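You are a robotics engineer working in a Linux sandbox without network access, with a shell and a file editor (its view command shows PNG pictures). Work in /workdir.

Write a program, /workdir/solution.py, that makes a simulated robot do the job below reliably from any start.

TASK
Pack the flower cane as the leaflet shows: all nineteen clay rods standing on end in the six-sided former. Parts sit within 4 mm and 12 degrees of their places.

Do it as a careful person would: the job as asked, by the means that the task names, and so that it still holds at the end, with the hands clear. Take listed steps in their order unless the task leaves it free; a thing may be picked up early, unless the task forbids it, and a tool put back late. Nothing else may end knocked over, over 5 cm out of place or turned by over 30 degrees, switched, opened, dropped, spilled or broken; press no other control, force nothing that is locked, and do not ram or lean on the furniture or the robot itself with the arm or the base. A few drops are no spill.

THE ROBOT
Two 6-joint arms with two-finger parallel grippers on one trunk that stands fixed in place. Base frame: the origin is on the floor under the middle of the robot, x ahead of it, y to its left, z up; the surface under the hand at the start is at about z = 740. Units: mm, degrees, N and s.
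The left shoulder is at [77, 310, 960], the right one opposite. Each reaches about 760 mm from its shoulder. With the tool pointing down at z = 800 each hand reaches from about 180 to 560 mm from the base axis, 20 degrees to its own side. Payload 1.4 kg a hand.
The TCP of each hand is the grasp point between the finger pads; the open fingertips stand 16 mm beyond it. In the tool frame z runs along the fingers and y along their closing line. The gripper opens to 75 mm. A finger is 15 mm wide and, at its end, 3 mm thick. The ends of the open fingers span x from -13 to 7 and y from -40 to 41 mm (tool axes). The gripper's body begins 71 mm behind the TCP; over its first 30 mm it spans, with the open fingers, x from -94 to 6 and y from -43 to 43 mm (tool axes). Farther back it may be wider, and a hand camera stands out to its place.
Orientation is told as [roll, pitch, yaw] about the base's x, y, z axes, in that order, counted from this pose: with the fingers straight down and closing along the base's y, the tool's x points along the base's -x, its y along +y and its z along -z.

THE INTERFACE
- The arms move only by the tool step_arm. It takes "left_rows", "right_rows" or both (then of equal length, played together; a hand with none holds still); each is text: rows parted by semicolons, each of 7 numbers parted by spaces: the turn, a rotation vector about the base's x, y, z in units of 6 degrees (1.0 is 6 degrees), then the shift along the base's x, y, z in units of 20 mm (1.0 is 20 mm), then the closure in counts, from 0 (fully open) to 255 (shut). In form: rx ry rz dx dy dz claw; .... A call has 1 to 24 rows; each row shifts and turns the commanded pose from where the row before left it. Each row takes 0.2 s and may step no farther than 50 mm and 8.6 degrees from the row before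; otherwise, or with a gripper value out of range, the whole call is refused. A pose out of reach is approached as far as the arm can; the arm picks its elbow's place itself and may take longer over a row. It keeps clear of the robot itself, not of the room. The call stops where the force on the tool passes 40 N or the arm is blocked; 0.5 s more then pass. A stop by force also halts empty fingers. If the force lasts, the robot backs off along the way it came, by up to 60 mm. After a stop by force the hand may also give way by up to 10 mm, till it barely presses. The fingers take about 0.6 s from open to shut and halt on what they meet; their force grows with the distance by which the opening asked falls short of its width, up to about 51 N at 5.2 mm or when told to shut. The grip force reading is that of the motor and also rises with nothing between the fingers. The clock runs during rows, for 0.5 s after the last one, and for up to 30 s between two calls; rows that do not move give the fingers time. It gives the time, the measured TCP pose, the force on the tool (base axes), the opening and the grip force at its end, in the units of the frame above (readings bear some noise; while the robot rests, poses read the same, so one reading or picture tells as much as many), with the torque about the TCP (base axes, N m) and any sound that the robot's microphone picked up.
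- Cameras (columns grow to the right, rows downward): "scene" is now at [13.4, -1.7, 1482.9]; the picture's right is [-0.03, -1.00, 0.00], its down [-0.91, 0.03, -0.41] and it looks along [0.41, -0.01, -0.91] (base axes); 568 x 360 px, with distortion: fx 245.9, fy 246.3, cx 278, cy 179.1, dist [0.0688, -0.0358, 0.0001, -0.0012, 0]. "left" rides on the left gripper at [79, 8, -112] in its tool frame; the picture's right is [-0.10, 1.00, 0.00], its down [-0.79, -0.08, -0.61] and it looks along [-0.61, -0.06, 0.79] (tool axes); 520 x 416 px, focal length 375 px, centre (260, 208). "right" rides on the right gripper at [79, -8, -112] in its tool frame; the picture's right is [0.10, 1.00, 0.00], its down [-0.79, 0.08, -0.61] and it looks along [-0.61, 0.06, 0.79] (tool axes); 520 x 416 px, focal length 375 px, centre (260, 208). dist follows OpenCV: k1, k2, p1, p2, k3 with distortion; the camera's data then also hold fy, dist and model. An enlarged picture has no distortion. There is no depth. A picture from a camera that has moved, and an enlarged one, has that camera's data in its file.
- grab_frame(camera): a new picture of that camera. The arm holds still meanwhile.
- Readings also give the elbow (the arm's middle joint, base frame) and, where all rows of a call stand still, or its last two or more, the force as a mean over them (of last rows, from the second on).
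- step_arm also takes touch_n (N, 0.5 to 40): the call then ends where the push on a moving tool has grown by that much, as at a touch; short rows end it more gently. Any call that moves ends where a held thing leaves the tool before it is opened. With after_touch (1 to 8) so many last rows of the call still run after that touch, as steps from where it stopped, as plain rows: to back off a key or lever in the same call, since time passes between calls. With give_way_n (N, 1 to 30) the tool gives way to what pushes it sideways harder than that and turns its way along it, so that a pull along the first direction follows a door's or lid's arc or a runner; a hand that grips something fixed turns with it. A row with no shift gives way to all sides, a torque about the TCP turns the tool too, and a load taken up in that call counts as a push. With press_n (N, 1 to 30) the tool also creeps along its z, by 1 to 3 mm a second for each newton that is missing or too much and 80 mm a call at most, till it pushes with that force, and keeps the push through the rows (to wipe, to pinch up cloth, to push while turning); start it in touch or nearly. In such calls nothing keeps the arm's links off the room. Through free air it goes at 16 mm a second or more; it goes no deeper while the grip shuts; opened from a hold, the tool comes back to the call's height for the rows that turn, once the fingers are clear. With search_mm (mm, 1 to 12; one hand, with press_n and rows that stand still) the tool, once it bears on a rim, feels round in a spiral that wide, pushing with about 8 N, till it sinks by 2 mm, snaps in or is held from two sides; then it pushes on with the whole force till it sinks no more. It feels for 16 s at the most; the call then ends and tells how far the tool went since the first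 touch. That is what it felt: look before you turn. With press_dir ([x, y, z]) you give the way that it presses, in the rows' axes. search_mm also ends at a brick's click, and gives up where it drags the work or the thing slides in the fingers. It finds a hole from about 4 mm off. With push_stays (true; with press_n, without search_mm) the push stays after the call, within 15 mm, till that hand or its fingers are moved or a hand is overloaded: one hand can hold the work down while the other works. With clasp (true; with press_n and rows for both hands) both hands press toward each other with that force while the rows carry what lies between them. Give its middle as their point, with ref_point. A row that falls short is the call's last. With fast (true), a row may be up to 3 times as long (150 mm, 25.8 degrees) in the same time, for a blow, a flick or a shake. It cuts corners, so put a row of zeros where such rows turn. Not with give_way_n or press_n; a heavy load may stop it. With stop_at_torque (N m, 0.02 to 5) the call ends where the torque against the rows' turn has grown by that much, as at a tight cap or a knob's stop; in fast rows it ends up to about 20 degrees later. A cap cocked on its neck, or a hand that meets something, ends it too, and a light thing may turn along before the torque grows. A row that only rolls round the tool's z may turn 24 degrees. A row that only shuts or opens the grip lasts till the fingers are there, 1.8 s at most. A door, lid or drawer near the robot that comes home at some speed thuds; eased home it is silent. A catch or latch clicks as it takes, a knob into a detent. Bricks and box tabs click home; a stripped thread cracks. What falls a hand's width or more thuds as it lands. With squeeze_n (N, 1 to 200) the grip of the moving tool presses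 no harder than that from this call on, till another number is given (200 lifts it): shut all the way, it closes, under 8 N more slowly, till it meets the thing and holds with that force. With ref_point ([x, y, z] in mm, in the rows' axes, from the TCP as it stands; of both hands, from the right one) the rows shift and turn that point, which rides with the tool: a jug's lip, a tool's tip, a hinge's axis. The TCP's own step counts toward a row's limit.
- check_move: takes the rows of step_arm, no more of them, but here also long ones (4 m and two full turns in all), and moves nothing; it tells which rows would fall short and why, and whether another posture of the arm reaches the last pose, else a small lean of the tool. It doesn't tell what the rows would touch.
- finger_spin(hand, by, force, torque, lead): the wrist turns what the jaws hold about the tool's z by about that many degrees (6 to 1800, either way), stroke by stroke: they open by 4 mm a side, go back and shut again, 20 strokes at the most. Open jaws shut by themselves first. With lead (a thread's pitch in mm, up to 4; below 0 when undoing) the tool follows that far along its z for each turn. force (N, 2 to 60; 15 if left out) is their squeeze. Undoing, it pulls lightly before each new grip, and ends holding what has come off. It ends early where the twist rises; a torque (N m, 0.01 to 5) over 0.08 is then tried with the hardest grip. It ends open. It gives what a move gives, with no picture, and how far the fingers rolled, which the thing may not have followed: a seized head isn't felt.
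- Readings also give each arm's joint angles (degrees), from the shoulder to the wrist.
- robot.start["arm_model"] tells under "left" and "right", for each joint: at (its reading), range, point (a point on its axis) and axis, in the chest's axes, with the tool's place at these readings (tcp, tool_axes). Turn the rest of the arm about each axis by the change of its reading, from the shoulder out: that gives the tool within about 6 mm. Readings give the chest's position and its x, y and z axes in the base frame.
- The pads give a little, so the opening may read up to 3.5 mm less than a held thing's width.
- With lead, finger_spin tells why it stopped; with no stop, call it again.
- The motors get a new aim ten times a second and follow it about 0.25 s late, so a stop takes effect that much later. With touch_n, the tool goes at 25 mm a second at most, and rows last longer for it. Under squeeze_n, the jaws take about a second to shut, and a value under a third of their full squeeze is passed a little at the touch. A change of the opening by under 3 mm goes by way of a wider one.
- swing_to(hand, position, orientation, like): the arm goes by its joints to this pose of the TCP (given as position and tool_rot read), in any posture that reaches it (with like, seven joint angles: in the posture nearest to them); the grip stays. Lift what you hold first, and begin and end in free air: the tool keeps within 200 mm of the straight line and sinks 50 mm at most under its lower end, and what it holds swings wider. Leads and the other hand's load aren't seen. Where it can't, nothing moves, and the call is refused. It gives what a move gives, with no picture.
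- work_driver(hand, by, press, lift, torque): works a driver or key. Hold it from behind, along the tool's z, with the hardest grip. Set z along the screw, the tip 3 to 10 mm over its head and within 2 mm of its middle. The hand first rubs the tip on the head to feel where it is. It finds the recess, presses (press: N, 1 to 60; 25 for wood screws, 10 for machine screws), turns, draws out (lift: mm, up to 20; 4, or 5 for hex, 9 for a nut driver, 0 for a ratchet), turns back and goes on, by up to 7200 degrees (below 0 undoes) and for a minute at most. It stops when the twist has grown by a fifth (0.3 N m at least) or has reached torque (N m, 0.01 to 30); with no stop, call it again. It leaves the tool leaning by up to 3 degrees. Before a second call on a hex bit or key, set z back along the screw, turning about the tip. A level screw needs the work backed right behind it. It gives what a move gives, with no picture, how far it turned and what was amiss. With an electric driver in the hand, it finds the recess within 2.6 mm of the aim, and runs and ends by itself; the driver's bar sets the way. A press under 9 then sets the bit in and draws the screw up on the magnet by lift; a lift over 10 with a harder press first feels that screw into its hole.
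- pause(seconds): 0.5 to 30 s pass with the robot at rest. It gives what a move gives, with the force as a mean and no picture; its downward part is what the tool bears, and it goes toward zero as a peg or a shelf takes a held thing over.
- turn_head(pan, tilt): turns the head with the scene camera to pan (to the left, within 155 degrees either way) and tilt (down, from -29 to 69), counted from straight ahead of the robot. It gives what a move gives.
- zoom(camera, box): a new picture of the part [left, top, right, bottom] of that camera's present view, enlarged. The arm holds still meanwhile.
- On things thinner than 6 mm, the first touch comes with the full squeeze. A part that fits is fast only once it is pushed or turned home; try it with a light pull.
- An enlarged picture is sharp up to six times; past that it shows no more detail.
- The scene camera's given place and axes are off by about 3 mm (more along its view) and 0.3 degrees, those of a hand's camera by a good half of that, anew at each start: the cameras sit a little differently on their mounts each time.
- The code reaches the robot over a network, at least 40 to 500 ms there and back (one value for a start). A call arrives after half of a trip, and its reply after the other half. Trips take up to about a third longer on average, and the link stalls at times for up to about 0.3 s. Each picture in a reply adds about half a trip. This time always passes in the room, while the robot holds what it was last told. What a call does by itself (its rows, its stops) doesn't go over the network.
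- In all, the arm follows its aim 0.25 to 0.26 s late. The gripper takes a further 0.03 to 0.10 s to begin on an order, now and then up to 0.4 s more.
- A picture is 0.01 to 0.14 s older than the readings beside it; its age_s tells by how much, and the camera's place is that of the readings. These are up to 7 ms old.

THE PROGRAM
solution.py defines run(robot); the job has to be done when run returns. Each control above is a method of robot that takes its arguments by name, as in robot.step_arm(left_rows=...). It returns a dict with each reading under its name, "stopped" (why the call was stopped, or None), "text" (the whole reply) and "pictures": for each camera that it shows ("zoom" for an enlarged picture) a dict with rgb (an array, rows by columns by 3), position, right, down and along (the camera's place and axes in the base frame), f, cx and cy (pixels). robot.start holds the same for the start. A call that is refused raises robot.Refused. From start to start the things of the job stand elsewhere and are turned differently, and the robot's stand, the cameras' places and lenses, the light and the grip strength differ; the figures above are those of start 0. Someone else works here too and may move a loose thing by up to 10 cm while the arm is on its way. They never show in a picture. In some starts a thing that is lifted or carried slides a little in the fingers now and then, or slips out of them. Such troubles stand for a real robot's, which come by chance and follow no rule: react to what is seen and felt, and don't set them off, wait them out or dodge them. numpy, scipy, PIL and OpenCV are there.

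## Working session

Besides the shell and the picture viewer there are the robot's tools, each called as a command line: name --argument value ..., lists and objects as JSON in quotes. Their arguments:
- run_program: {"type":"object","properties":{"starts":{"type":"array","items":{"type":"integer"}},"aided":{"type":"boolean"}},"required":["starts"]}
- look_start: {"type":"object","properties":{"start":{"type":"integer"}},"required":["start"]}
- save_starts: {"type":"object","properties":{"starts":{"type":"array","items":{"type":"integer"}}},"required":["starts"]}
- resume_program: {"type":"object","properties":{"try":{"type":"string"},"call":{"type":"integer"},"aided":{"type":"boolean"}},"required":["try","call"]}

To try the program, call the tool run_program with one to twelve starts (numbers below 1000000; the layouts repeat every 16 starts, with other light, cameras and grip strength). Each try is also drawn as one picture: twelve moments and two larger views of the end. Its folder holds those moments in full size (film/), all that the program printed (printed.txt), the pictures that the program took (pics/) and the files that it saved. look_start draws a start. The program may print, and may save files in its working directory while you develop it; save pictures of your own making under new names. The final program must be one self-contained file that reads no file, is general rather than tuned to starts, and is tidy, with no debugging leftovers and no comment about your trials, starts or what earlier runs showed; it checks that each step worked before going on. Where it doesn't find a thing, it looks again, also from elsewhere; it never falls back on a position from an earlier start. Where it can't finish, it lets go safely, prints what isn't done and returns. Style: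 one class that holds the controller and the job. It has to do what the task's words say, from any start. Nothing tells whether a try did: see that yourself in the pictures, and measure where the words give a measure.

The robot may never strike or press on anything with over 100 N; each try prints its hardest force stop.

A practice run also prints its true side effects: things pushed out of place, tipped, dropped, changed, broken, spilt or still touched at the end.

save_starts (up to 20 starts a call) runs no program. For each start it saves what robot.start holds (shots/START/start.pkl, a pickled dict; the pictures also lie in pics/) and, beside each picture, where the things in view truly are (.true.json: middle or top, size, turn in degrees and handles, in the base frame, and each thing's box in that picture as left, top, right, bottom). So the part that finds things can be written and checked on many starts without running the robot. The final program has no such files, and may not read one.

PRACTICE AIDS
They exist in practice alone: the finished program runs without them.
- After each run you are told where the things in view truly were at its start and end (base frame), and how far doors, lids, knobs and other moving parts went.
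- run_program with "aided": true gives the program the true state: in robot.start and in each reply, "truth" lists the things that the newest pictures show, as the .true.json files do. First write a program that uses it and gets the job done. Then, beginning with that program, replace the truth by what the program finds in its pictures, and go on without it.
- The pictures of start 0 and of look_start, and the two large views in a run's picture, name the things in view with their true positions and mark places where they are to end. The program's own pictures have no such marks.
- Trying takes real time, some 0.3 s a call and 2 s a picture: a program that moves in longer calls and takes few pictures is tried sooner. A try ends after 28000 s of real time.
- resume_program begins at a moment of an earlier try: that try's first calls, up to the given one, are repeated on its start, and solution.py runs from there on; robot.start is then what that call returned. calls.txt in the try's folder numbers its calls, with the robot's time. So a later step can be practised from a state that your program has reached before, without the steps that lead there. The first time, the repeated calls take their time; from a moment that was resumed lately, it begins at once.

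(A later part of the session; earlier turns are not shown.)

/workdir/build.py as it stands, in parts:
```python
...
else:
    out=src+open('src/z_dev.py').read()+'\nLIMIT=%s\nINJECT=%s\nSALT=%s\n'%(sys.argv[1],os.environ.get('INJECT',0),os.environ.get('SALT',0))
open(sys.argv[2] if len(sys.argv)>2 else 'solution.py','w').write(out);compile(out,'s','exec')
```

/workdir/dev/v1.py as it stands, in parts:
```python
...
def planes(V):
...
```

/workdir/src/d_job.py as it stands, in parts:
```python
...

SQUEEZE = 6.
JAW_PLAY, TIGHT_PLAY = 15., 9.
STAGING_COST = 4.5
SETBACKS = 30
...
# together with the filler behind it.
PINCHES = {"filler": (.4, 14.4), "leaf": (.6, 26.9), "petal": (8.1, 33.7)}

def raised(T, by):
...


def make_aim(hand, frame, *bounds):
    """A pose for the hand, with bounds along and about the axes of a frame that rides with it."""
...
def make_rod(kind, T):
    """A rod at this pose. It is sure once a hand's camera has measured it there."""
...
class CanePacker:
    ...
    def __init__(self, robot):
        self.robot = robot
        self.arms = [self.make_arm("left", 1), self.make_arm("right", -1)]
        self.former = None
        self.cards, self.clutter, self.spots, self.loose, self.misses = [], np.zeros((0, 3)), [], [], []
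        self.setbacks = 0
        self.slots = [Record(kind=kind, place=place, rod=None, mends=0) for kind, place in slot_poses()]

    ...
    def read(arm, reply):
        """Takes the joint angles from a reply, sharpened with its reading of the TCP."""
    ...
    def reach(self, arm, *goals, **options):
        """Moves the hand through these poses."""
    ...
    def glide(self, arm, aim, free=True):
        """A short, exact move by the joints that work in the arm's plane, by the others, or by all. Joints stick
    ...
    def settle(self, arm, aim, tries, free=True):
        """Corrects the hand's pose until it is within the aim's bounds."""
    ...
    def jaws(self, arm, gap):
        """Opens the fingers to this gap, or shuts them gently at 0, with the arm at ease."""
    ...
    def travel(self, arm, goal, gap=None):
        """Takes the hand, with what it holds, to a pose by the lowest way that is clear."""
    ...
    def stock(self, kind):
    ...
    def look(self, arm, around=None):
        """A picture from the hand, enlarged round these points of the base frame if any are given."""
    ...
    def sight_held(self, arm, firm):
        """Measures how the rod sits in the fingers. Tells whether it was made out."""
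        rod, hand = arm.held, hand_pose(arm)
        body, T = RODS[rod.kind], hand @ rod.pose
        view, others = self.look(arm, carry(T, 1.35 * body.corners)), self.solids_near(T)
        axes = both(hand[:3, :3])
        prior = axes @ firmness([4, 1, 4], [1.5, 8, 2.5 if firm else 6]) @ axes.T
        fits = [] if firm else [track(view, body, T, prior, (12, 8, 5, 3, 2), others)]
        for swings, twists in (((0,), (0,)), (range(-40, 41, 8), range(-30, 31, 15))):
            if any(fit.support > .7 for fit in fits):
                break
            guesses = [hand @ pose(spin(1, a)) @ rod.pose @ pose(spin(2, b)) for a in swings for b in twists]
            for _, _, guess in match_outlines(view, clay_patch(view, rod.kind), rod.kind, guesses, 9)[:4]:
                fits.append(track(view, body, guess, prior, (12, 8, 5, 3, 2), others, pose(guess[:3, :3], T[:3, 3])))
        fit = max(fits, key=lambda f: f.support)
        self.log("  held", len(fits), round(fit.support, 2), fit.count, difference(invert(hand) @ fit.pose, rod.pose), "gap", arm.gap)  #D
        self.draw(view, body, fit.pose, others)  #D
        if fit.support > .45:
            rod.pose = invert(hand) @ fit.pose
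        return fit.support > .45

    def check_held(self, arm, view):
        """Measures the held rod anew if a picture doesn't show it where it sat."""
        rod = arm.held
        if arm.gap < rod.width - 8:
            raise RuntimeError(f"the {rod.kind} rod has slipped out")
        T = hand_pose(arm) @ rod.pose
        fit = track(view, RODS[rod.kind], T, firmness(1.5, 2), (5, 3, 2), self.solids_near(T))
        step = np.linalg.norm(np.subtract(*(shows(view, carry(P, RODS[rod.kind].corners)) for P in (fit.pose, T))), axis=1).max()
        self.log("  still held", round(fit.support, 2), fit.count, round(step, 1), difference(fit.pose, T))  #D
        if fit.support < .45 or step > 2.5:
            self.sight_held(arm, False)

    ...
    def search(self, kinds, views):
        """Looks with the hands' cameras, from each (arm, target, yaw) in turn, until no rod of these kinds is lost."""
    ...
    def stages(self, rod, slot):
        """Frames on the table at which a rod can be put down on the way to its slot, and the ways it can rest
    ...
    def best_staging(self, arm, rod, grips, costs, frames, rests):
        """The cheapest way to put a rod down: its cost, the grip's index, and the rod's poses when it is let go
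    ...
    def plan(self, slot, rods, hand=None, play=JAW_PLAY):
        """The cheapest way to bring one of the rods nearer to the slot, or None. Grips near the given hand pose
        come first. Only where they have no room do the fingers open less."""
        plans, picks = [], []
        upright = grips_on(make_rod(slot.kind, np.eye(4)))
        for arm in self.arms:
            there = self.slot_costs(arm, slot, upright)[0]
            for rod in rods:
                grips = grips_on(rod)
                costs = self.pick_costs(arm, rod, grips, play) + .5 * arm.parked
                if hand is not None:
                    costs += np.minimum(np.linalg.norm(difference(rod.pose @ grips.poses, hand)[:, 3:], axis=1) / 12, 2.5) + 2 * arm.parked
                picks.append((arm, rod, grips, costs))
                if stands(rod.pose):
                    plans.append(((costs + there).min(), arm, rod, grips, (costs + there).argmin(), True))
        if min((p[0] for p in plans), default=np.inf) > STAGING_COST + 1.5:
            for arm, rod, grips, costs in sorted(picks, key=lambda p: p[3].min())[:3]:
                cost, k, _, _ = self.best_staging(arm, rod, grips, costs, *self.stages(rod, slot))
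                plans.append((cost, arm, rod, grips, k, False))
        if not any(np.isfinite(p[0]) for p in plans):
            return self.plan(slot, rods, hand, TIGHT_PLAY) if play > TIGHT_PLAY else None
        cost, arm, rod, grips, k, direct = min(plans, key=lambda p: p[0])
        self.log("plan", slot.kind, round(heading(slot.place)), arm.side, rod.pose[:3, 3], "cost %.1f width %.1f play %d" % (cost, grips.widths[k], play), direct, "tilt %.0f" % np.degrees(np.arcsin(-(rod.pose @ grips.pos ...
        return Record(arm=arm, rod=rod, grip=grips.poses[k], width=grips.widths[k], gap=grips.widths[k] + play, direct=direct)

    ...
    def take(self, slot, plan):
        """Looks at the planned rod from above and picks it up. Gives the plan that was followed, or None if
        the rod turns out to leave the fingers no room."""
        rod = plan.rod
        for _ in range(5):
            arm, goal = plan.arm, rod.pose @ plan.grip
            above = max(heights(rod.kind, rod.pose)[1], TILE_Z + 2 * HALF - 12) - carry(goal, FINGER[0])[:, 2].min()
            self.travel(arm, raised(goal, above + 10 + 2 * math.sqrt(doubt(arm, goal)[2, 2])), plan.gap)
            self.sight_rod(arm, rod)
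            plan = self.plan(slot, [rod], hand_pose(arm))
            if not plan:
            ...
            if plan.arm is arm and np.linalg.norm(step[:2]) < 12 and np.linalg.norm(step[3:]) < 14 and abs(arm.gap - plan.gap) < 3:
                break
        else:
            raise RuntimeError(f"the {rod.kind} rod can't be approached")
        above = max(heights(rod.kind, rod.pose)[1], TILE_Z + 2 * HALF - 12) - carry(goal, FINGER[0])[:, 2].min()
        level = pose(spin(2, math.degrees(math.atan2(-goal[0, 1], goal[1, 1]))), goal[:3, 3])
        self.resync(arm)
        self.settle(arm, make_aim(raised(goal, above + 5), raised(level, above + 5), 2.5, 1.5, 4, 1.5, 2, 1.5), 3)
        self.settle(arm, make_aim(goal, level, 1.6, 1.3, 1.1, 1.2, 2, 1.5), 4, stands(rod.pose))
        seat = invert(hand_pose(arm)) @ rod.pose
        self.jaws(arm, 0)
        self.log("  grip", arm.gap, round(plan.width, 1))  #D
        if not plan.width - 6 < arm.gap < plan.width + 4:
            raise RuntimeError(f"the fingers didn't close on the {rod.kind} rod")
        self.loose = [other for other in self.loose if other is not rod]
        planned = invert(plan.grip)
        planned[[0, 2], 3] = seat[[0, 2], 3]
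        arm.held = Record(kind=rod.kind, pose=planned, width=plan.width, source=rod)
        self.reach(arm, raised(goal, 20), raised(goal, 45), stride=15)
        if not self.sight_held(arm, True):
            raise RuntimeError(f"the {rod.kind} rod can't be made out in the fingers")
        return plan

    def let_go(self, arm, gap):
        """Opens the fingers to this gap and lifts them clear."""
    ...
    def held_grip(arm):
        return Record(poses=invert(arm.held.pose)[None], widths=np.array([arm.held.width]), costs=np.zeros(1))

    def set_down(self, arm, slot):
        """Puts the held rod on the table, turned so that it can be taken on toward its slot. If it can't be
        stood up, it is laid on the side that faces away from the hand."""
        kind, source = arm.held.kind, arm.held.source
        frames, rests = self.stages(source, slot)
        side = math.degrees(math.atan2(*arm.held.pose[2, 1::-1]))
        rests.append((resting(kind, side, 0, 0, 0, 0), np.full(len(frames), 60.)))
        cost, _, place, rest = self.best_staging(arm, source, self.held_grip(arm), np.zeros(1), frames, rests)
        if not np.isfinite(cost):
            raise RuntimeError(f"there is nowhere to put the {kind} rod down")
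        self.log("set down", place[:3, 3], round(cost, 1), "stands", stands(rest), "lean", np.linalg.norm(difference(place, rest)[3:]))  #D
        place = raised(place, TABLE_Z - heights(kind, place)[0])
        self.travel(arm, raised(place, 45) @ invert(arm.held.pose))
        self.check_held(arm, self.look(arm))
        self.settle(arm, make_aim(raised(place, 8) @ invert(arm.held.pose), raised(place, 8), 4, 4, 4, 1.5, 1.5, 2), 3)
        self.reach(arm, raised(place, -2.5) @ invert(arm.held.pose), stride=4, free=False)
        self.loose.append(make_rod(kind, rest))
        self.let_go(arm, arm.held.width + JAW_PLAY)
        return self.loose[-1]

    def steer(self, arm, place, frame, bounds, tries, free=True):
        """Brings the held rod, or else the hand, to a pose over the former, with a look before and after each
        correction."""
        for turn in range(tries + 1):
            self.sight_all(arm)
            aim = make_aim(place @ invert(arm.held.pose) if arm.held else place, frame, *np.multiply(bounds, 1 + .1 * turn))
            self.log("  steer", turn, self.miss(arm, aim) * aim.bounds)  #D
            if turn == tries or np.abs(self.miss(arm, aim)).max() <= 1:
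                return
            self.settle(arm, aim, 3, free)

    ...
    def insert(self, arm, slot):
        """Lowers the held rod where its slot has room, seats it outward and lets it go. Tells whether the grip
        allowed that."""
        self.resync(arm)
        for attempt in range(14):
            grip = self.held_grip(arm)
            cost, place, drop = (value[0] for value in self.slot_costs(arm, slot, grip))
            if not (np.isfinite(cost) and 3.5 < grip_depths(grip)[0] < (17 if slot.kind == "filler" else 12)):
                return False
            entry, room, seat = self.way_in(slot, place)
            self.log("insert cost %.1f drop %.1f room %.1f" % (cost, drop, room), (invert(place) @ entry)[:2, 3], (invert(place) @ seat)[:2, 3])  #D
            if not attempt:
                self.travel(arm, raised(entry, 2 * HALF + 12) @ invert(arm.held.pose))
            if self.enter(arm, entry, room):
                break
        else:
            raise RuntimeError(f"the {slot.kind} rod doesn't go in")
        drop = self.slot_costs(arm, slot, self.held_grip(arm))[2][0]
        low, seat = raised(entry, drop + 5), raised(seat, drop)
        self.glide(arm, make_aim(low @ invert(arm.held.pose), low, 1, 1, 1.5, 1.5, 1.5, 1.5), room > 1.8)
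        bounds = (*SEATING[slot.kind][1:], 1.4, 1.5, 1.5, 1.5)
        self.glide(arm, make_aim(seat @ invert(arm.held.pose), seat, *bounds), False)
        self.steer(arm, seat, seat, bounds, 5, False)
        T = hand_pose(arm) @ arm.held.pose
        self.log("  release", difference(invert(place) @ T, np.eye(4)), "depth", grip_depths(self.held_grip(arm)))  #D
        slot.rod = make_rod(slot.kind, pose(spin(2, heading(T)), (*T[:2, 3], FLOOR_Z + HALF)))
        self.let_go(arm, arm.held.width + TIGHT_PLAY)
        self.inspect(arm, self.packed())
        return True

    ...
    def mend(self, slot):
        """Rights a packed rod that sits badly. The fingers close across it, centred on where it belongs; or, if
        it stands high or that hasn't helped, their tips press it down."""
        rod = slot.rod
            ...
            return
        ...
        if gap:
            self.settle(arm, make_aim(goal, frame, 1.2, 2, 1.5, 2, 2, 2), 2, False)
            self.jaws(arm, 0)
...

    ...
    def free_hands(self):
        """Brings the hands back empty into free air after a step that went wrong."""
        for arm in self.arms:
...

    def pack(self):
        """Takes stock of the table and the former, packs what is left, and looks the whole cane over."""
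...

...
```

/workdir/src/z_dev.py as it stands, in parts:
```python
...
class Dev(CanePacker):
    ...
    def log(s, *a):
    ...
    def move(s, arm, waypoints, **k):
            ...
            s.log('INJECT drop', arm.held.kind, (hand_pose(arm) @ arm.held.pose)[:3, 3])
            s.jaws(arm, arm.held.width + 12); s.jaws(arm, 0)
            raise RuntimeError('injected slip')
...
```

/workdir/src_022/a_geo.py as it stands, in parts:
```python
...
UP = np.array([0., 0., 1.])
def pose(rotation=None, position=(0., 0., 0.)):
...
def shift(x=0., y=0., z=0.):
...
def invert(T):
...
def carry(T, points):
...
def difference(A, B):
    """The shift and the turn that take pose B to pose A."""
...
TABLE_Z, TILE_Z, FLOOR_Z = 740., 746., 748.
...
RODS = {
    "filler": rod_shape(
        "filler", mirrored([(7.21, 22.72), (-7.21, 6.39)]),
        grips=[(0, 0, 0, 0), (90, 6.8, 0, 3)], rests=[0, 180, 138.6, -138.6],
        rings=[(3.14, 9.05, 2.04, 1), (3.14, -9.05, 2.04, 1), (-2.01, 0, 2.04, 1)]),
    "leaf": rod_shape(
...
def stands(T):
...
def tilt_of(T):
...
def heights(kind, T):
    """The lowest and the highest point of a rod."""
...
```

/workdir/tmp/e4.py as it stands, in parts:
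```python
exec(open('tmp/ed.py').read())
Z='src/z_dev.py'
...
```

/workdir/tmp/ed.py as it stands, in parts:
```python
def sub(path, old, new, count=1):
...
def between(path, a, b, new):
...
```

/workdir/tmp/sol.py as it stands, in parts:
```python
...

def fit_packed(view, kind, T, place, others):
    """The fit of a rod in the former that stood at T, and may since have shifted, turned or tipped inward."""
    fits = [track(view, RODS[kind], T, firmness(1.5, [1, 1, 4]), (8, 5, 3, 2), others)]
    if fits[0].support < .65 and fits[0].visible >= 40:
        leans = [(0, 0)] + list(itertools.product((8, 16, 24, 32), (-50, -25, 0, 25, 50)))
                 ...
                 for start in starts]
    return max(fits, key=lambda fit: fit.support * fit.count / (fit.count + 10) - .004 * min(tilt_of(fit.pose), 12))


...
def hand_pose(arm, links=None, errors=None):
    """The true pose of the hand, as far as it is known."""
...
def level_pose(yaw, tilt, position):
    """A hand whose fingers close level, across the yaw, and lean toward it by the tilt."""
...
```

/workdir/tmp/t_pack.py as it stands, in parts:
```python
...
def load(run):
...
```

View /workdir/tmp/m1.png

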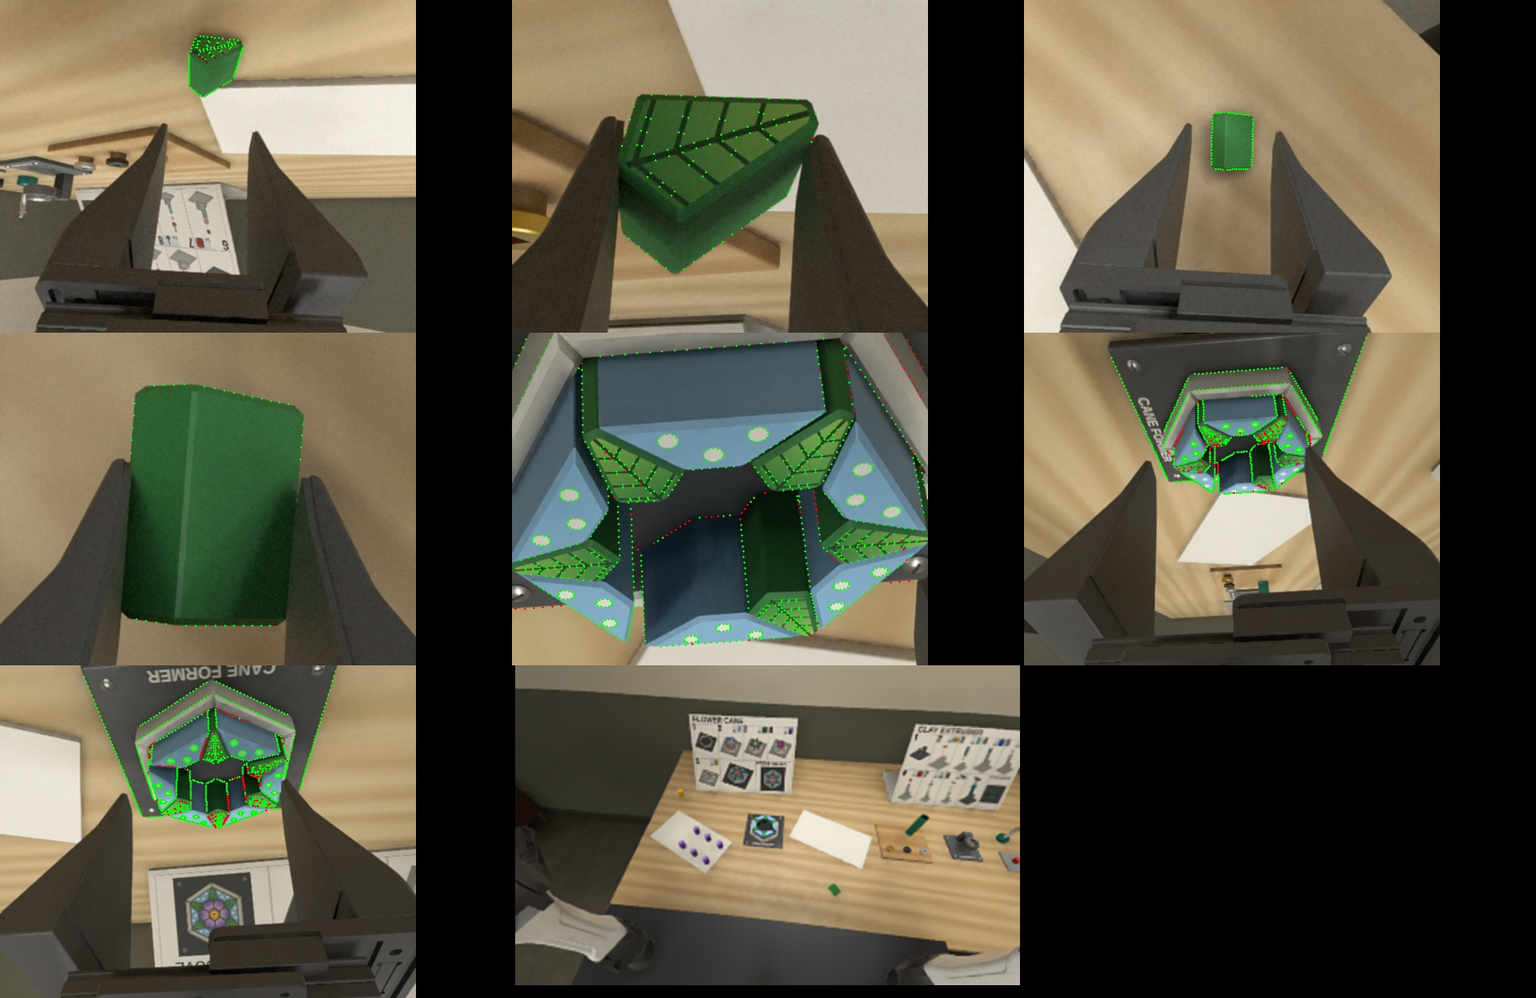

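```bash
cd /workdir && cat > tmp/t_drop.py <<'EOF'
import pickle,sys,numpy as np
st,calls,moves,snaps=pickle.load(open('runs/023_start200/log.pkl','rb'))
for n in [432,434,435,436,461,463,464,466,467,468,469,470]:
    name,k,r=calls[n-1]
    print(n,name,r['time'],r['right_position'],r['right_tool_rot'],r['right_finger_gap'],r['right_grasp_force'],r['right_force'],{a:b for a,b in r.items() if a not in st and a not in('text','stopped')})
print(calls[466][1]); print(calls[466][2]['text'][:900])
EOF
python tmp/t_drop.py; grep -n "" runs/023_start200/printed.txt | head -5; ls runs/023_start200/*.txt
```

```text
432 step_arm 929.5 [360.6, -274.4, 797.8] [0.7, -38.2, -35.8] 24.6 6.7 [0.2, -1.0, -0.6] {"right joints allow a turn about the tool's z of": [70.0, -170.0]}
434 step_arm 935.3 [329.5, -206.6, 814.2] [-27.6, 12.0, 42.6] 1.3 0.1 [1.9, 2.1, -1.4] {"right joints allow a turn about the tool's z of": [130.0, -120.0], 'stopped in row 21 (right hand)': 'the held thing left the tool; the commanded pose is now the measured one'}
435 swing_to 936.2 [330.3, -207.6, 813.3] [-27.8, 10.9, 41.5] 0.0 0.2 [-0.4, 0.5, -0.5] {}
436 step_arm 939.2 [330.7, -207.3, 843.8] [-27.8, 11.0, 41.8] 0.0 0.1 [0.4, 0.8, -0.6] {"right joints allow a turn about the tool's z of": [130.0, -110.0]}
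461 step_arm 999.0 [308.4, -199.1, 803.0] [1.3, 35.1, 37.8] 25.3 6.3 [1.7, 0.9, -2.3] {"right joints allow a turn about the tool's z of": [130.0, -110.0]}
463 step_arm 1005.8 [317.3, -52.7, 806.8] [2.3, -46.0, 47.1] 25.3 6.7 [0.7, -0.8, 1.8] {"right joints allow a turn about the tool's z of": [120.0, -120.0]}
464 step_arm 1007.0 [317.0, -51.7, 807.0] [2.4, -46.0, 47.2] 25.3 7.2 [0.8, -0.2, 0.3] {"right joints allow a turn about the tool's z of": [120.0, -120.0]}
466 step_arm 1011.3 [315.8, -51.2, 769.7] [2.8, -45.8, 47.0] 25.3 7.0 [0.6, -1.3, 0.2] {"right joints allow a turn about the tool's z of": [120.0, -120.0]}
467 step_arm 1013.9 [320.6, -48.5, 762.2] [2.9, -46.7, 47.1] 22.7 18.8 [-0.7, -0.5, 1.5] {"right joints allow a turn about the tool's z of": [120.0, -120.0], 'stopped in row 10 (right hand)': 'the held thing left the tool; the commanded pose is now the measured one'}
468 swing_to 1014.6 [319.8, -47.5, 762.3] [2.9, -46.8, 47.3] 17.4 6.1 [-0.7, -0.9, 1.1] {}
469 step_arm 1017.9 [322.2, -46.8, 804.4] [2.9, -47.3, 47.2] 17.4 6.0 [1.4, -0.2, -0.6] {"right joints allow a turn about the tool's z of": [120.0, -110.0]}
470 step_arm 1023.3 [173.4, -518.8, 997.1] [1.6, -0.1, -40.2] 17.4 6.4 [-0.4, 0.8, -1.3] {"right joints allow a turn about the tool's z of": [150.0, -100.0]}
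{'right_rows': '0.07306 -0.06728 0.03693 0.33177 0.05830 0.10183 255;0.03579 -0.03597 0.03004 0.07561 0.06209 -0.11727 255;0.01535 -0.01452 0.01417 0.01784 0.02478 -0.12841 255;0.01534 -0.01455 0.01417 0.01626 0.02340 -0.12859 255;0.00690 -0.00656 0.00638 0.00680 0.01008 -0.05792 255;0.00536 -0.00511 0.00496 0.00506 0.00765 -0.04507 255;0.00306 -0.00292 0.00283 0.00281 0.00429 -0.02576 255;0.00000 0.00000 0.00000 0.00000 0.00000 0.00000 255;0.00000 0.00000 0.00000 0.00000 0.00000 0.00000 255;0.00000 0.00000 0.00000 0.00000 0.00000 0.00000 255;-0.05192 0.05075 -0.11261 -0.09360 -0.15792 0.02234 255'}
time: 1013.9
left_position: [168.9, 506.2, 1002.0]
left_tool_rot: [-0.1, 3.6, 43.6]
left_force: [0.2, 0.2, 0.2]
left_ft_torque: [0.02, 0.02, 0.01]
left_finger_gap: 75.0
left_grasp_force: 0.0
left_joint angles: [-58.7, 3.9, 0.0, 96.4, 83.2, 90.9, -15.1]
left_elbow: [79.9, 332.0, 1223.0]
right_position: [320.6, -48.5, 762.2]
right_tool_rot: [2.9, -46.7, 47.1]
right_force: [-0.7, -0.5, 1.5]
right_ft_torque: [0.01, 0.06, 0.0]
right_finger_gap: 22.7
right_grasp_force: 18.8
right_joint angles: [41.2, 26.0, 0.0, 148.6, -41.0, 82.8, -4.1]
right_elbow: [162.0, -211.1, 1197.1]
right joints allow a turn about the tool's z of: [120.0, -120.0]
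chest position: [-0.1, -0.1, 960.2]
chest axes: [[1.0, 0.0, 0.0], [0.0, 1.0, 0.0], [0.0, 0.0, 1.0]]
head pan, tilt: [6.0, 55.1]
stopped in row 10 (right hand): the held thing left the tool; the commanded pose is now the measured one
1:Setback: the right arm stopped: stopped in row 21 (right hand): the held thing left the tool; the commanded pose is now the measured one.
2:Setback: the right arm stopped: stopped in row 10 (right hand): the held thing left the tool; the commanded pose is now the measured one.
3:Setback: a leaf rod isn't found.
4:Setback: a leaf rod isn't found.
5:Setback: a leaf rod isn't found.
runs/023_start200/calls.txt
runs/023_start200/log.txt
runs/023_start200/printed.txt
```

```bash
cd /workdir && cat > tmp/t_rel2.py <<'EOF'
import sys,re,glob,numpy as np
np.set_printoptions(precision=1,suppress=True,linewidth=200)
rows={}
def vec(s): return np.array(re.search(r'\[([^\]]*)\]',s).group(1).split(),float)
for f in sorted(sum([glob.glob(f'runs/{r}_start*/log.txt') for r in sys.argv[1:]],[])):
    rel=None; tries=0; steers=0; last=None
    for l in open(f):
        if ' plan ' in l: tries=0; tilt=l.split()[-1]; side=l.split()[5]; width=float(re.search(r'width ([\d.]+)',l).group(1))
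        if 'insert cost' in l: tries+=1; steers=0; room=float(re.search(r'room ([-\d.]+)',l).group(1))
        if 'entered' in l: steers=0
        if ' steer ' in l: steers+=1
        if ' release ' in l: rel=vec(l)
        if ' placed ' in l and rel is not None:
            w=l.split(); rows.setdefault(w[3],[]).append((f[14:17],w[4],side,tilt,width,tries,steers,room,rel,vec(l),float(w[5]))); rel=None
for k,v in rows.items():
    R=np.array([r[8] for r in v]); P=np.array([r[9] for r in v])
    print(k,len(v),'rel mean',R.mean(0),'sd',R.std(0),'placed mean',P.mean(0),'sd',P.std(0),'tries',np.bincount([r[5] for r in v]),'steers',np.bincount([r[6] for r in v]))
    for r in v:
        if r[9][0]<-1.0 or abs(r[9][5])>4 or r[10]<.55 or np.abs(r[9][3:5]).max()>1: print('   ',*r)
    if k in('leaf','petal'):
        for lo,hi in((-9,0),(0,.5),(.5,1),(1,1.5),(1.5,9)):
            m=(R[:,0]>=lo)&(R[:,0]<hi); print('  rel',lo,hi,m.sum(),np.sort(P[m,0]))
EOF
python tmp/t_rel2.py 023
```

```text
filler 48 rel mean [ 0.3 -0.   0.9 -0.   0.   0.1] sd [0.3 0.4 0.8 0.2 0.2 0.3] placed mean [ 0.3 -0.1  0.   0.   0.  -0. ] sd [0.4 0.7 0.  0.  0.  0.3] tries [ 0 48] steers [ 0 24 21  1  1  0  1]
    200 30 left 45 14.4 1 1 2.5 [-0.5 -0.5  1.5 -0.3 -0.1  0.1] [-1.5 -0.7  0.   0.   0.   0.3] 0.68
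leaf 47 rel mean [ 0.3 -0.  10.  -0.   0.1  0. ] sd [0.3 0.5 1.4 0.2 0.2 0.2] placed mean [-0.2  0.1  0.   0.   0.   0.1] sd [1.1 0.5 0.  0.  0.  1.2] tries [ 0 47] steers [ 0 30 16  1]
    193 0 right 25 26.6 1 1 2.4 [ 0.1 -0.7  9.6 -0.5  0.   0.3] [-1.4  0.9  0.   0.   0.   0.1] 0.99
    193 -60 right 15 26.6 1 1 2.4 [ 0.2  0.8 12.3  0.  -0.1  0.2] [-2.8 -0.7 -0.   0.   0.   0.1] 0.94
    197 -120 left 45 26.6 1 2 2.4 [ 0.1  0.5 10.1  0.1  0.4  0.4] [-4.7  0.3  0.   0.   0.   5.5] 0.96
    199 -120 right 10 26.6 1 1 2.4 [ 0.4 -0.7  9.7 -0.2 -0.   0.3] [-2.  -0.9  0.   0.   0.  -3.6] 0.96
    199 -60 right 20 26.6 1 1 2.4 [ 0.7 -0.5 10.7 -0.   0.1  0.2] [-3.8  0.8  0.   0.   0.   2.1] 0.89
  rel -9 0 8 [-0.6 -0.4 -0.3 -0.3 -0.3 -0.3 -0.1  0.2]
  rel 0 0.5 24 [-4.7 -2.8 -2.  -1.4 -0.6 -0.1 -0.1  0.   0.1  0.2  0.2  0.2  0.2  0.2  0.2  0.2  0.3  0.3  0.3  0.4  0.4  0.5  0.5  0.6]
  rel 0.5 1 15 [-3.8 -0.8 -0.6 -0.4  0.1  0.2  0.2  0.2  0.3  0.4  0.4  0.5  0.5  0.5  0.7]
  rel 1 1.5 0 []
  rel 1.5 9 0 []
petal 42 rel mean [ 1.   0.1 10.1 -0.   0.1  0. ] sd [0.4 0.7 0.8 0.2 0.2 0.2] placed mean [0.5 0.  0.  0.  0.  0.2] sd [0.9 0.8 0.  0.  0.  0.7] tries [ 0 41  1] steers [ 0 31  8  3]
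    193 30 left 25 19.3 1 1 2.4 [ 1.1  0.6 10.2  0.   0.2 -0.1] [-2.8  1.2  0.   0.   0.   0.8] 0.94
    197 -150 right -0 19.3 1 1 1.0 [ 0.8 -0.1  9.1  0.  -0.1  0.1] [-1.  -1.1  0.   0.   0.  -0.4] 0.91
    203 -150 right 25 19.9 1 1 1.0 [ 1.8  0.3 11.3  0.   0.2 -0.1] [-2.5  0.5  0.   0.   0.   1.3] 0.69
  rel -9 0 1 [0.8]
  rel 0 0.5 1 [0.4]
  rel 0.5 1 13 [-1.   0.1  0.3  0.6  0.7  0.7  0.8  0.9  0.9  0.9  1.   1.   1.1]
  rel 1 1.5 23 [-2.8 -0.7 -0.4  0.5  0.6  0.6  0.6  0.6  0.7  0.7  0.8  0.8  0.8  0.9  0.9  1.   1.   1.   1.   1.1  1.1  1.2  1.2]
  rel 1.5 9 4 [-2.5  0.8  0.8  1.1]
centre 7 rel mean [ 0.1 -0.  10.5 -0.1 -0.  -0. ] sd [0.8 0.3 0.7 0.1 0.1 0.2] placed mean [  0.4   0.    0.    0.    0.  -30.1] sd [ 0.7  0.5  0.   0.   0.  22.9] tries [0 7] steers [0 7]
    193 0 left 25 19.3 1 1 1.8 [ 0.4 -0.1 11.1  0.1  0.  -0.1] [ -0.1  -0.3   0.    0.    0.  -60.6] 0.96
    195 0 left 40 19.3 1 1 1.5 [-0.4  0.1  9.2  0.   0.1  0.2] [ -0.1   0.4   0.    0.    0.  -45.3] 1.0
    197 0 left 40 19.3 1 1 1.6 [-0.8  0.1  9.8 -0.  -0.1 -0. ] [  1.5   0.4   0.    0.    0.  -30.4] 1.0
    199 0 left 20 19.3 1 1 1.7 [ 0.   0.3 11.4 -0.1 -0.1 -0.2] [ -0.3   0.4   0.    0.    0.  -45.1] 0.91
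    203 0 right -0 19.3 1 1 0.9 [ 1.7  0.2 10.6 -0.1 -0.2  0. ] [ 1.5  0.6  0.   0.   0.  15.2] 0.8
    204 0 left 30 19.3 1 1 1.3 [ 0.2 -0.7 10.7 -0.1 -0.1 -0.2] [ -0.1  -0.7   0.    0.    0.  -29.7] 0.95
    206 0 left -0 19.3 1 1 1.2 [-0.5 -0.2 10.8 -0.2  0.2  0.2] [  0.1  -0.7   0.    0.    0.  -14.8] 0.86
```

```bash
cd /workdir && grep -nE "^(59[4-9]|6[0-3][0-9]) " runs/023_start203/log.txt | grep -vE "travel|former|steer" | sed -E 's/glide \[[^]]*\] \[[^]]*\]/glide/' | cut -c1-170; ls runs/023_start203 | grep -E "dbg_06[0-3]" | tr '\n' ' '; cat tmp/mo.py
```

```text
710:594 1247   still held 0.49 33 1.0 [0.21 0.03 0.13 0.22 0.27 0.32]
713:594 1247   release [ 1.78  0.3  11.28  0.02  0.17 -0.07] depth [8.81]
715:598 1252   placed petal -150 0.69 50 [-2.55  0.49  0.    0.    0.    1.33] dz 1.1
716:598 1252 MEND petal -150 [-2.55  0.49  0.    0.    1.33] right cost 1.8 gap 46.8 [ 8.25  0.5  14.92] tilt 15
720:602 1263     glide miss [ 0.3  -0.12 -0.81  0.09 -0.01  0.03]
723:604 1267     glide miss [ 0.77 -0.23 -0.09  0.09 -0.01  0.04]
724:606 1273   pinched 33.1 [ 0.86 -0.25 -0.08  0.09 -0.02  0.05]
726:610 1279   placed petal -150 0.84 63 [-1.43  0.49  0.    0.    0.    0.72] dz 0.4
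727:610 1279    other filler 150 0.9 63 [ 0.75 -0.04  0.    0.    0.    0.2 ] dz 0.0
728:610 1279    other filler -150 0.86 57 [-1.37 -0.87 -0.    0.    0.    0.32] dz 0.1
729:610 1279    other leaf 180 0.86 68 [-0.8  -1.17 -0.    0.    0.    0.85] dz 0.3
730:610 1279    other leaf -120 0.86 69 [-0.02  0.63  0.    0.    0.    0.66] dz 0.5
731:610 1279    other leaf -60 0.7 28 [ 2.62  1.24  1.28  5.76 -5.78  0.92] dz 1.8
732:610 1279    other petal 150 0.81 55 [ 0.39 -1.05  0.    0.    0.   -0.33] dz 0.4
733:610 1279 MEND petal -150 [-1.43  0.49  0.    0.    0.72] right cost 1.8 gap 44.4 [ 8.25  1.35 15.38] tilt 20
737:614 1290     glide miss [ 0.94  0.01 -0.96 -0.06 -0.1   0.04]
740:616 1293     glide miss [ 0.79  0.01 -0.11 -0.07 -0.02  0.06]
741:618 1300   pinched 33.1 [ 0.88  0.01 -0.12 -0.06 -0.03  0.06]
743:622 1305   placed petal -150 0.86 56 [-0.88  0.48  0.    0.    0.    0.63] dz 0.5
744:622 1305 MEND repack leaf -60 [ 2.74  1.29  1.28  8.15 -0.78]
745:622 1305 MEND repack leaf -60 [ 2.74  1.29  1.28  8.15 -0.78]
746:622 1305 MEND leaf -60 [ 2.74  1.29  1.28  8.15 -0.78] right cost 0.0 gap 0.0 [-2.05 -0.55 15.  ] tilt -0
750:626 1319     glide miss [-0.34  0.44 -0.68  0.13 -0.1   0.23]
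753:628 1322     glide miss [-0.46 -0.02 -2.92 -0.16  0.03  0.21]
755:632 1327   placed leaf -60 0.71 50 [ 2.    1.47  1.25  5.46 -5.78  0.25] dz -0.5
756:632 1327 plan centre 0 left [483.92 235.16 749.66] cost 8.7 width 19.3 play 15 False tilt 45
759:636 1347   fits centre [(0.88, 'ly')]
760:636 1347   rod 15 [ 1.17  1.68 -2.49  0.    0.    2.52]
761:636 1347 plan centre 0 left [484.61 236.31 748.03] cost 9.3 width 19.3 play 15 False tilt 45
762:638 1356     glide miss [ 0.18 -0.16 -0.02  0.12  0.09 -0.08]
763:639 1360     glide miss [ 0.5  -0.16 -0.25  0.13 -0.22 -0.08]
dbg_0601_181.jpg dbg_0603_182.jpg dbg_0610_183.jpg dbg_0610_184.jpg dbg_0613_185.jpg dbg_0615_186.jpg dbg_0622_187.jpg dbg_0622_188.jpg dbg_0625_189.jpg dbg_0627_190.jpg dbg_0632_191.jpg dbg_0632_192.jpg dbg_0636_193.jpg import sys
from PIL import Image
def mont(files,out,cols=2,scale=1.0):
    ims=[Image.open(f).convert('RGB') for f in files]
    w=max(i.width for i in ims);h=max(i.height for i in ims)
    rows=(len(ims)+cols-1)//cols
    M=Image.new('RGB',(w*cols,h*rows))
    for k,i in enumerate(ims): M.paste(i,((k%cols)*w,(k//cols)*h))
    if scale!=1: M=M.resize((int(M.width*scale),int(M.height*scale)),Image.LANCZOS)
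    M.save(out)
if __name__=='__main__':
    mont(sys.argv[4:],sys.argv[1],int(sys.argv[2]),float(sys.argv[3]))
```

```bash
cd /workdir && python tmp/mo.py tmp/m1.png 3 .9 runs/023_start203/dbg_0610_183.jpg runs/023_start203/dbg_0622_187.jpg runs/023_start203/dbg_0632_192.jpg $(ls runs/023_start203/dbg_06[6-9]*.jpg | tail -3); grep -E "^6[4-9][0-9] " runs/023_start203/log.txt | grep -E "other|placed|insert|entered|release" | cut -c1-140
```

```text
664 1422 insert cost 0.2 drop 9.9 room 0.9 [ 1. -0.] [ 1. -0.]
679 1456   entered [ 0.77  0.46  0.03 -0.04 -0.07 -0.  ]
682 1462   release [ 1.73  0.17 10.57 -0.06 -0.17  0.03] depth [8.14]
686 1468   placed centre 0 0.8 52 [ 1.54  0.6   0.    0.    0.   15.23] dz -0.4
688 1472    other leaf -60 0.84 67 [ 0.71  0.3  -0.    0.    0.    0.25] dz 0.5
```

View /workdir/tmp/m1.png

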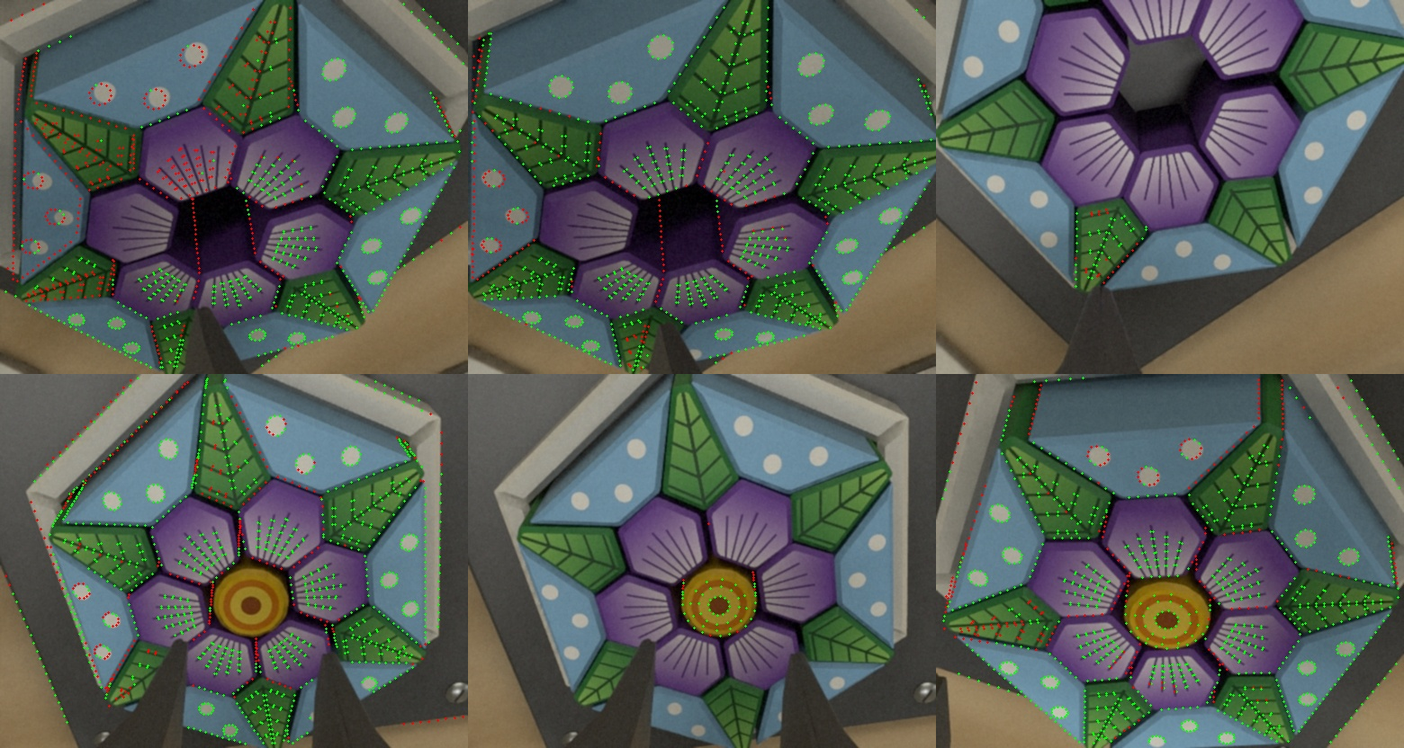

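```bash
cd /workdir && cp -r src src_023 && cat > tmp/e1.py <<'EOF'
exec(open('tmp/ed.py').read())
# physical plausibility of packed fits
sub(V, '''def fit_packed(view, kind, T, place, others):''', '''def overlap(kind, T, solids):
    """How deep a rod at this pose would reach into other solids."""
    points = carry(T, RODS[kind].skin)
    return max([0] + [-(points @ planes[:, :3].T + planes[:, 3]).max(1).min() for planes in solids])


def fit_packed(view, kind, T, place, others):''')
sub(V, 'if fits[0].support < .65 and fits[0].visible >= 40:', 'if (fits[0].support < .65 or tilt_of(T) > 4) and fits[0].visible >= 40:')
sub(V, '''    return max(fits, key=lambda fit: fit.support * fit.count / (fit.count + 10) - .004 * min(tilt_of(fit.pose), 12))''',
'''    return max(fits, key=lambda fit: fit.support * fit.count / (fit.count + 10) - .004 * min(tilt_of(fit.pose), 12)
               - .1 * max(overlap(kind, fit.pose, others) - 1, 0) * (tilt_of(fit.pose) > 4))''')
sub(J, 'PINCHES = {"filler": (.4, 14.4), "leaf": (.6, 26.9), "petal": (8.1, 33.7)}', 'PINCHES = {"filler": (.6, 14.4), "leaf": (1., 26.9), "petal": (8.7, 33.7)}')
sub(J, 'make_aim(goal, frame, 1.2, 2, 1.5, 2, 2, 2), 2, False)', 'make_aim(goal, frame, .9, 2, 1.5, 2, 2, 2), 2, False)')
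sub(J, 'SQUEEZE = 6.\n', 'SQUEEZE = 6.\nEMPTY_GAP = 5.\n')
# held rod: any twist
sub(J, '''        for swings, twists in (((0,), (0,)), (range(-40, 41, 8), range(-30, 31, 15))):''',
'''        for swings, twists in (((0,), (0,)), (range(-40, 41, 8), range(-30, 31, 15)), (range(-40, 41, 16), range(0, 360, 15))):''')
sub(J, '''        if arm.gap < rod.width - 8:
            raise''', '''        if arm.gap < EMPTY_GAP:
            raise''')
sub(J, 'arm.held = Record(kind=rod.kind, pose=planned, width=plan.width, source=rod)', 'arm.held = Record(kind=rod.kind, pose=planned, source=rod)')
sub(J, 'widths=np.array([arm.held.width])', 'widths=np.array([arm.gap + .4])')
sub(J, 'self.let_go(arm, arm.held.width + TIGHT_PLAY)', 'self.let_go(arm, arm.gap + TIGHT_PLAY)')
sub(J, '''        self.settle(arm, make_aim(goal, level, 1.6, 1.3, 1.1, 1.2, 2, 1.5), 4, stands(rod.pose))
''', '''        if stands(rod.pose):
            self.settle(arm, make_aim(goal, level, 1.6, 1.3, 1.1, 1.2, 2, 1.5), 4)
        else:
            self.settle(arm, make_aim(raised(goal, 6), raised(level, 6), 1.6, 1.6, 2, 1, 2, 1.5), 3, False)
            self.glide(arm, make_aim(raised(goal, -3.5), level, 1.6, 1.6, 1, 1, 2, 1.5), False)
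''')
sub(J, '''        """Looks at the planned rod from above and picks it up. Gives the plan that was followed, or None if
        the rod turns out to leave the fingers no room."""''', '''        """Looks at the planned rod from above and picks it up; for a lying one, the fingertips go down till they
        touch. Gives the plan that was followed, or None if the rod turns out to leave the fingers no room."""''')
between(J, '        """Puts the held rod on the table, turned', '    def steer(', '''        """Puts the held rod on the table, turned so that it can be taken on toward its slot, or else as it hangs."""
        kind, source = arm.held.kind, arm.held.source
        frames, rests = self.stages(source, slot)
        for hanging in level_pose(0, np.arange(-40, 41, 20), (0, 0, 0)) @ arm.held.pose:
            rest = pose(hanging[:3, :3], -UP * heights(kind, pose(hanging[:3, :3]))[0])
            rests.append((rest, np.full(len(frames), 50 + rest[2, 3])))
        cost, _, place, rest = self.best_staging(arm, source, self.held_grip(arm), np.zeros(1), frames, rests)
        if not np.isfinite(cost):
            raise RuntimeError(f"there is nowhere to put the {kind} rod down")
        self.log("set down", place[:3, 3], round(cost, 1), "stands", stands(rest), "lean", np.linalg.norm(difference(place, rest)[3:]))  #D
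        place = raised(place, TABLE_Z - heights(kind, place)[0])
        self.travel(arm, raised(place, 45) @ invert(arm.held.pose))
        self.check_held(arm, self.look(arm))
        self.settle(arm, make_aim(raised(place, 8) @ invert(arm.held.pose), raised(place, 8), 4, 4, 4, 1.5, 1.5, 2), 3)
        hand = hand_pose(arm)
        self.reach(arm, raised(hand, TABLE_Z - 2.5 - heights(kind, hand @ arm.held.pose)[0]), stride=4, free=False)
        self.loose.append(make_rod(kind, shift(*((hand_pose(arm) @ arm.held.pose)[:2, 3] - place[:2, 3])) @ rest))
        self.let_go(arm, arm.gap + JAW_PLAY)
        return self.loose[-1]

''')
between(J, '        """Brings the hands back empty', '    def pack(self)', '''        """Brings the hands back empty into free air after a step that went wrong. Fingers that are shut on
        something open only where it rests."""
        for arm in self.arms:
            if arm.held and heights(arm.held.kind, hand_pose(arm) @ arm.held.pose)[0] < TABLE_Z + 3:
                arm.held = None
            if arm.claw == 255 and arm.gap > EMPTY_GAP and not arm.held:
                self.jaws(arm, arm.gap + TIGHT_PLAY)
            rise = FLOOR_Z + 85 - hand_pose(arm)[2, 3]
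            if rise > 0:
                self.reach(arm, raised(hand_pose(arm), min(rise, 40)), stride=10)
            if arm.gap < EMPTY_GAP:
                arm.held = None
            if arm.held:
                self.sight_held(arm, False)
                self.set_down(arm, next(slot for slot in self.slots if slot.kind == arm.held.kind and not slot.rod))

''')
sub(J, '''                self.misses = []
''', '''                self.misses = []
                self.setbacks += 7 * (not self.stock(slot.kind))
''')
sub('src/z_dev.py', 's.jaws(arm, arm.held.width + 12)', 's.jaws(arm, arm.gap + 12)')
EOF
python tmp/e1.py; grep -n "\.width\b" src/d_job.py; sed -n 1,60p src/a_geo.py; cat tmp/t_pack.py
```

```text
777:        self.log("  grip", arm.gap, round(plan.width, 1))  #D
778:        if not plan.width - 6 < arm.gap < plan.width + 4:
"""Packs the flower cane: six fillers, six leaves, six petals and the centre, on end in the former.

Units are mm and degrees. A pose is a 4 x 4 matrix. The hand frame has the tool's axes and its
origin midway between the fingertips.
"""
import itertools
import math
from types import SimpleNamespace as Record

import cv2
import numpy as np
from scipy.spatial import ConvexHull
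from scipy.spatial.transform import Rotation

# ---------------------------------------------------------------- poses

UP = np.array([0., 0., 1.])


def pose(rotation=None, position=(0., 0., 0.)):
    rotation = np.eye(3) if rotation is None else np.asarray(rotation)
    T = np.zeros(np.broadcast_shapes(rotation.shape[:-2], np.shape(position)[:-1]) + (4, 4))
    T[..., :3, :3], T[..., :3, 3], T[..., 3, 3] = rotation, position, 1
    return T


def shift(x=0., y=0., z=0.):
    return pose(None, (x, y, z))


def spin(axis, degrees):
    """Rotation matrices about the x (0), y (1) or z (2) axis."""
    a = np.radians(degrees)
    i, j = (axis + 1) % 3, (axis + 2) % 3
    R = np.zeros(np.shape(a) + (3, 3))
    R[..., axis, axis] = 1
    R[..., i, i] = R[..., j, j] = np.cos(a)
    R[..., j, i], R[..., i, j] = np.sin(a), -np.sin(a)
    return R


def turned(vector):
    return Rotation.from_rotvec(vector, degrees=True).as_matrix()


def turn_of(R):
    return Rotation.from_matrix(R).as_rotvec(degrees=True)


def invert(T):
    Rt = np.swapaxes(T[..., :3, :3], -1, -2)
    return pose(Rt, -(Rt @ T[..., :3, 3:])[..., 0])


def carry(T, points):
    return points @ np.swapaxes(T[..., :3, :3], -1, -2) + (T[..., None, :3, 3] if T.ndim > 2 else T[:3, 3])


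def difference(A, B):
    """The shift and the turn that take pose B to pose A."""
import sys,glob,os
os.system('python build.py 19 tmp/sol.py');exec(open('tmp/sol.py').read())
exec(open('tmp/t_true.py').read().split("exec(open('tmp/sol.py').read())")[1].split("if __name__")[0])
from PIL import Image
def load(run):
    st,calls,mv,sn=pickle.load(open(run+'/log.pkl','rb'))
    files={c:sorted(glob.glob(run+'/pics/*_%s.png'%c),key=lambda f:int(os.path.basename(f).split('_')[0])) for c in('zoom','left','right','scene')}
    for c in('left','right','scene'): files[c]=files[c][1:]
    for name,k,r in calls:
        for c,p in r.get('pictures',{}).items(): p['file']=files[c].pop(0)
    return st,calls,sn
class Fake:
    Refused=KeyError
    def __init__(s,st,calls,n): s.start=st;s.all=calls;s.calls=calls[:n]
    def zoom(s,**k):
        r=dict(s.all[len(s.calls)][2]);s.calls=s.all[:len(s.calls)+1]
        r['pictures']={c:dict(p,rgb=np.array(Image.open(p['file']).convert('RGB'))) for c,p in r['pictures'].items()};return r
    grab_frame=zoom
def job_at(st,calls,n,snap):
    j=Dev.__new__(Dev);j.__dict__.update(pickle.loads(snap));j.robot=Fake(st,calls,n);j.snaps=[];j.draw=lambda *a:0
    j.__dict__.setdefault('setbacks',0);j.__dict__.setdefault('misses',[])
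    for a in j.arms:a.__dict__.setdefault('failures',[])
    j.snapshot=lambda:0
    return j
if __name__=='__main__':
  for run in sorted(glob.glob('runs/%s*'%sys.argv[1])):
    st,calls,sn=load(run);print(run);prev=set();F=former_of(calls,pickle.loads(sn[-1][1])['former']);errs=[];nuns=0
    for n,snap in sn:
        if calls[n][0]!='zoom':continue
        j=job_at(st,calls,n,snap)
        if any(a.held for a in j.arms):continue
        now={i for i,s in enumerate(j.slots) if s.rod}
        for i in now: j.slots[i].rod.sure=i in prev;j.slots[i].rod.mends=0
        arm=[a for a in j.arms if a.side==calls[n][1]['camera']][0];L=[];j.log=lambda *a:L.append(a);t0=time.time()
        un=j.inspect(arm,j.packed())
        for i in sorted(now):
            s=j.slots[i];tr=[t for t in calls[n][2].get('truth') or [] if s.kind in t['name'] and np.linalg.norm(t['centre'][:2]-(F@s.place)[:2,3])<10]
            o=np.array(j.offset(s))[[0,1,3,4]];t=None
            if tr: t=np.r_[carry(invert(F@s.place),np.array(tr[0]['centre'],float))[:2],tr[0]['tilt'],(tr[0]['yaw']-heading(F@s.place)+180)%360-180]
            if t is not None and s.rod.sure and not any(s is u for u in un): errs.append(o-t)
            if not s.rod.sure or j.fault(s)>1 or (t is not None and (np.abs(o-t)/[1.5,1.5,4,4]).max()>1):
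                print('  ',n,s.kind,round(heading(s.place)),'new' if i not in prev else '','sure' if s.rod.sure else 'UNSURE',o.round(1),'true',t if t is None else t.round(1),'fault %.1f'%j.fault(s),[l[3:5]+l[6:] for l in L if l[1:3]==(s.kind,round(heading(s.place)))])
                if j.fault(s)>1 and s.kind!='centre' and s.rod.sure:
                    c,a,g,gap=j.plan_pinch(s);print('      pinch %.1f'%c,a.side,(invert(j.former@s.place)@g)[:3,3],'tilt %.0f gap %.0f'%(np.degrees(np.arcsin(-g[2,0])),gap),'tamp %.1f'%j.plan_tamp(s)[0])
        prev=now
    print(' err mean',np.mean(errs,0),'std',np.std(errs,0),len(errs))
```

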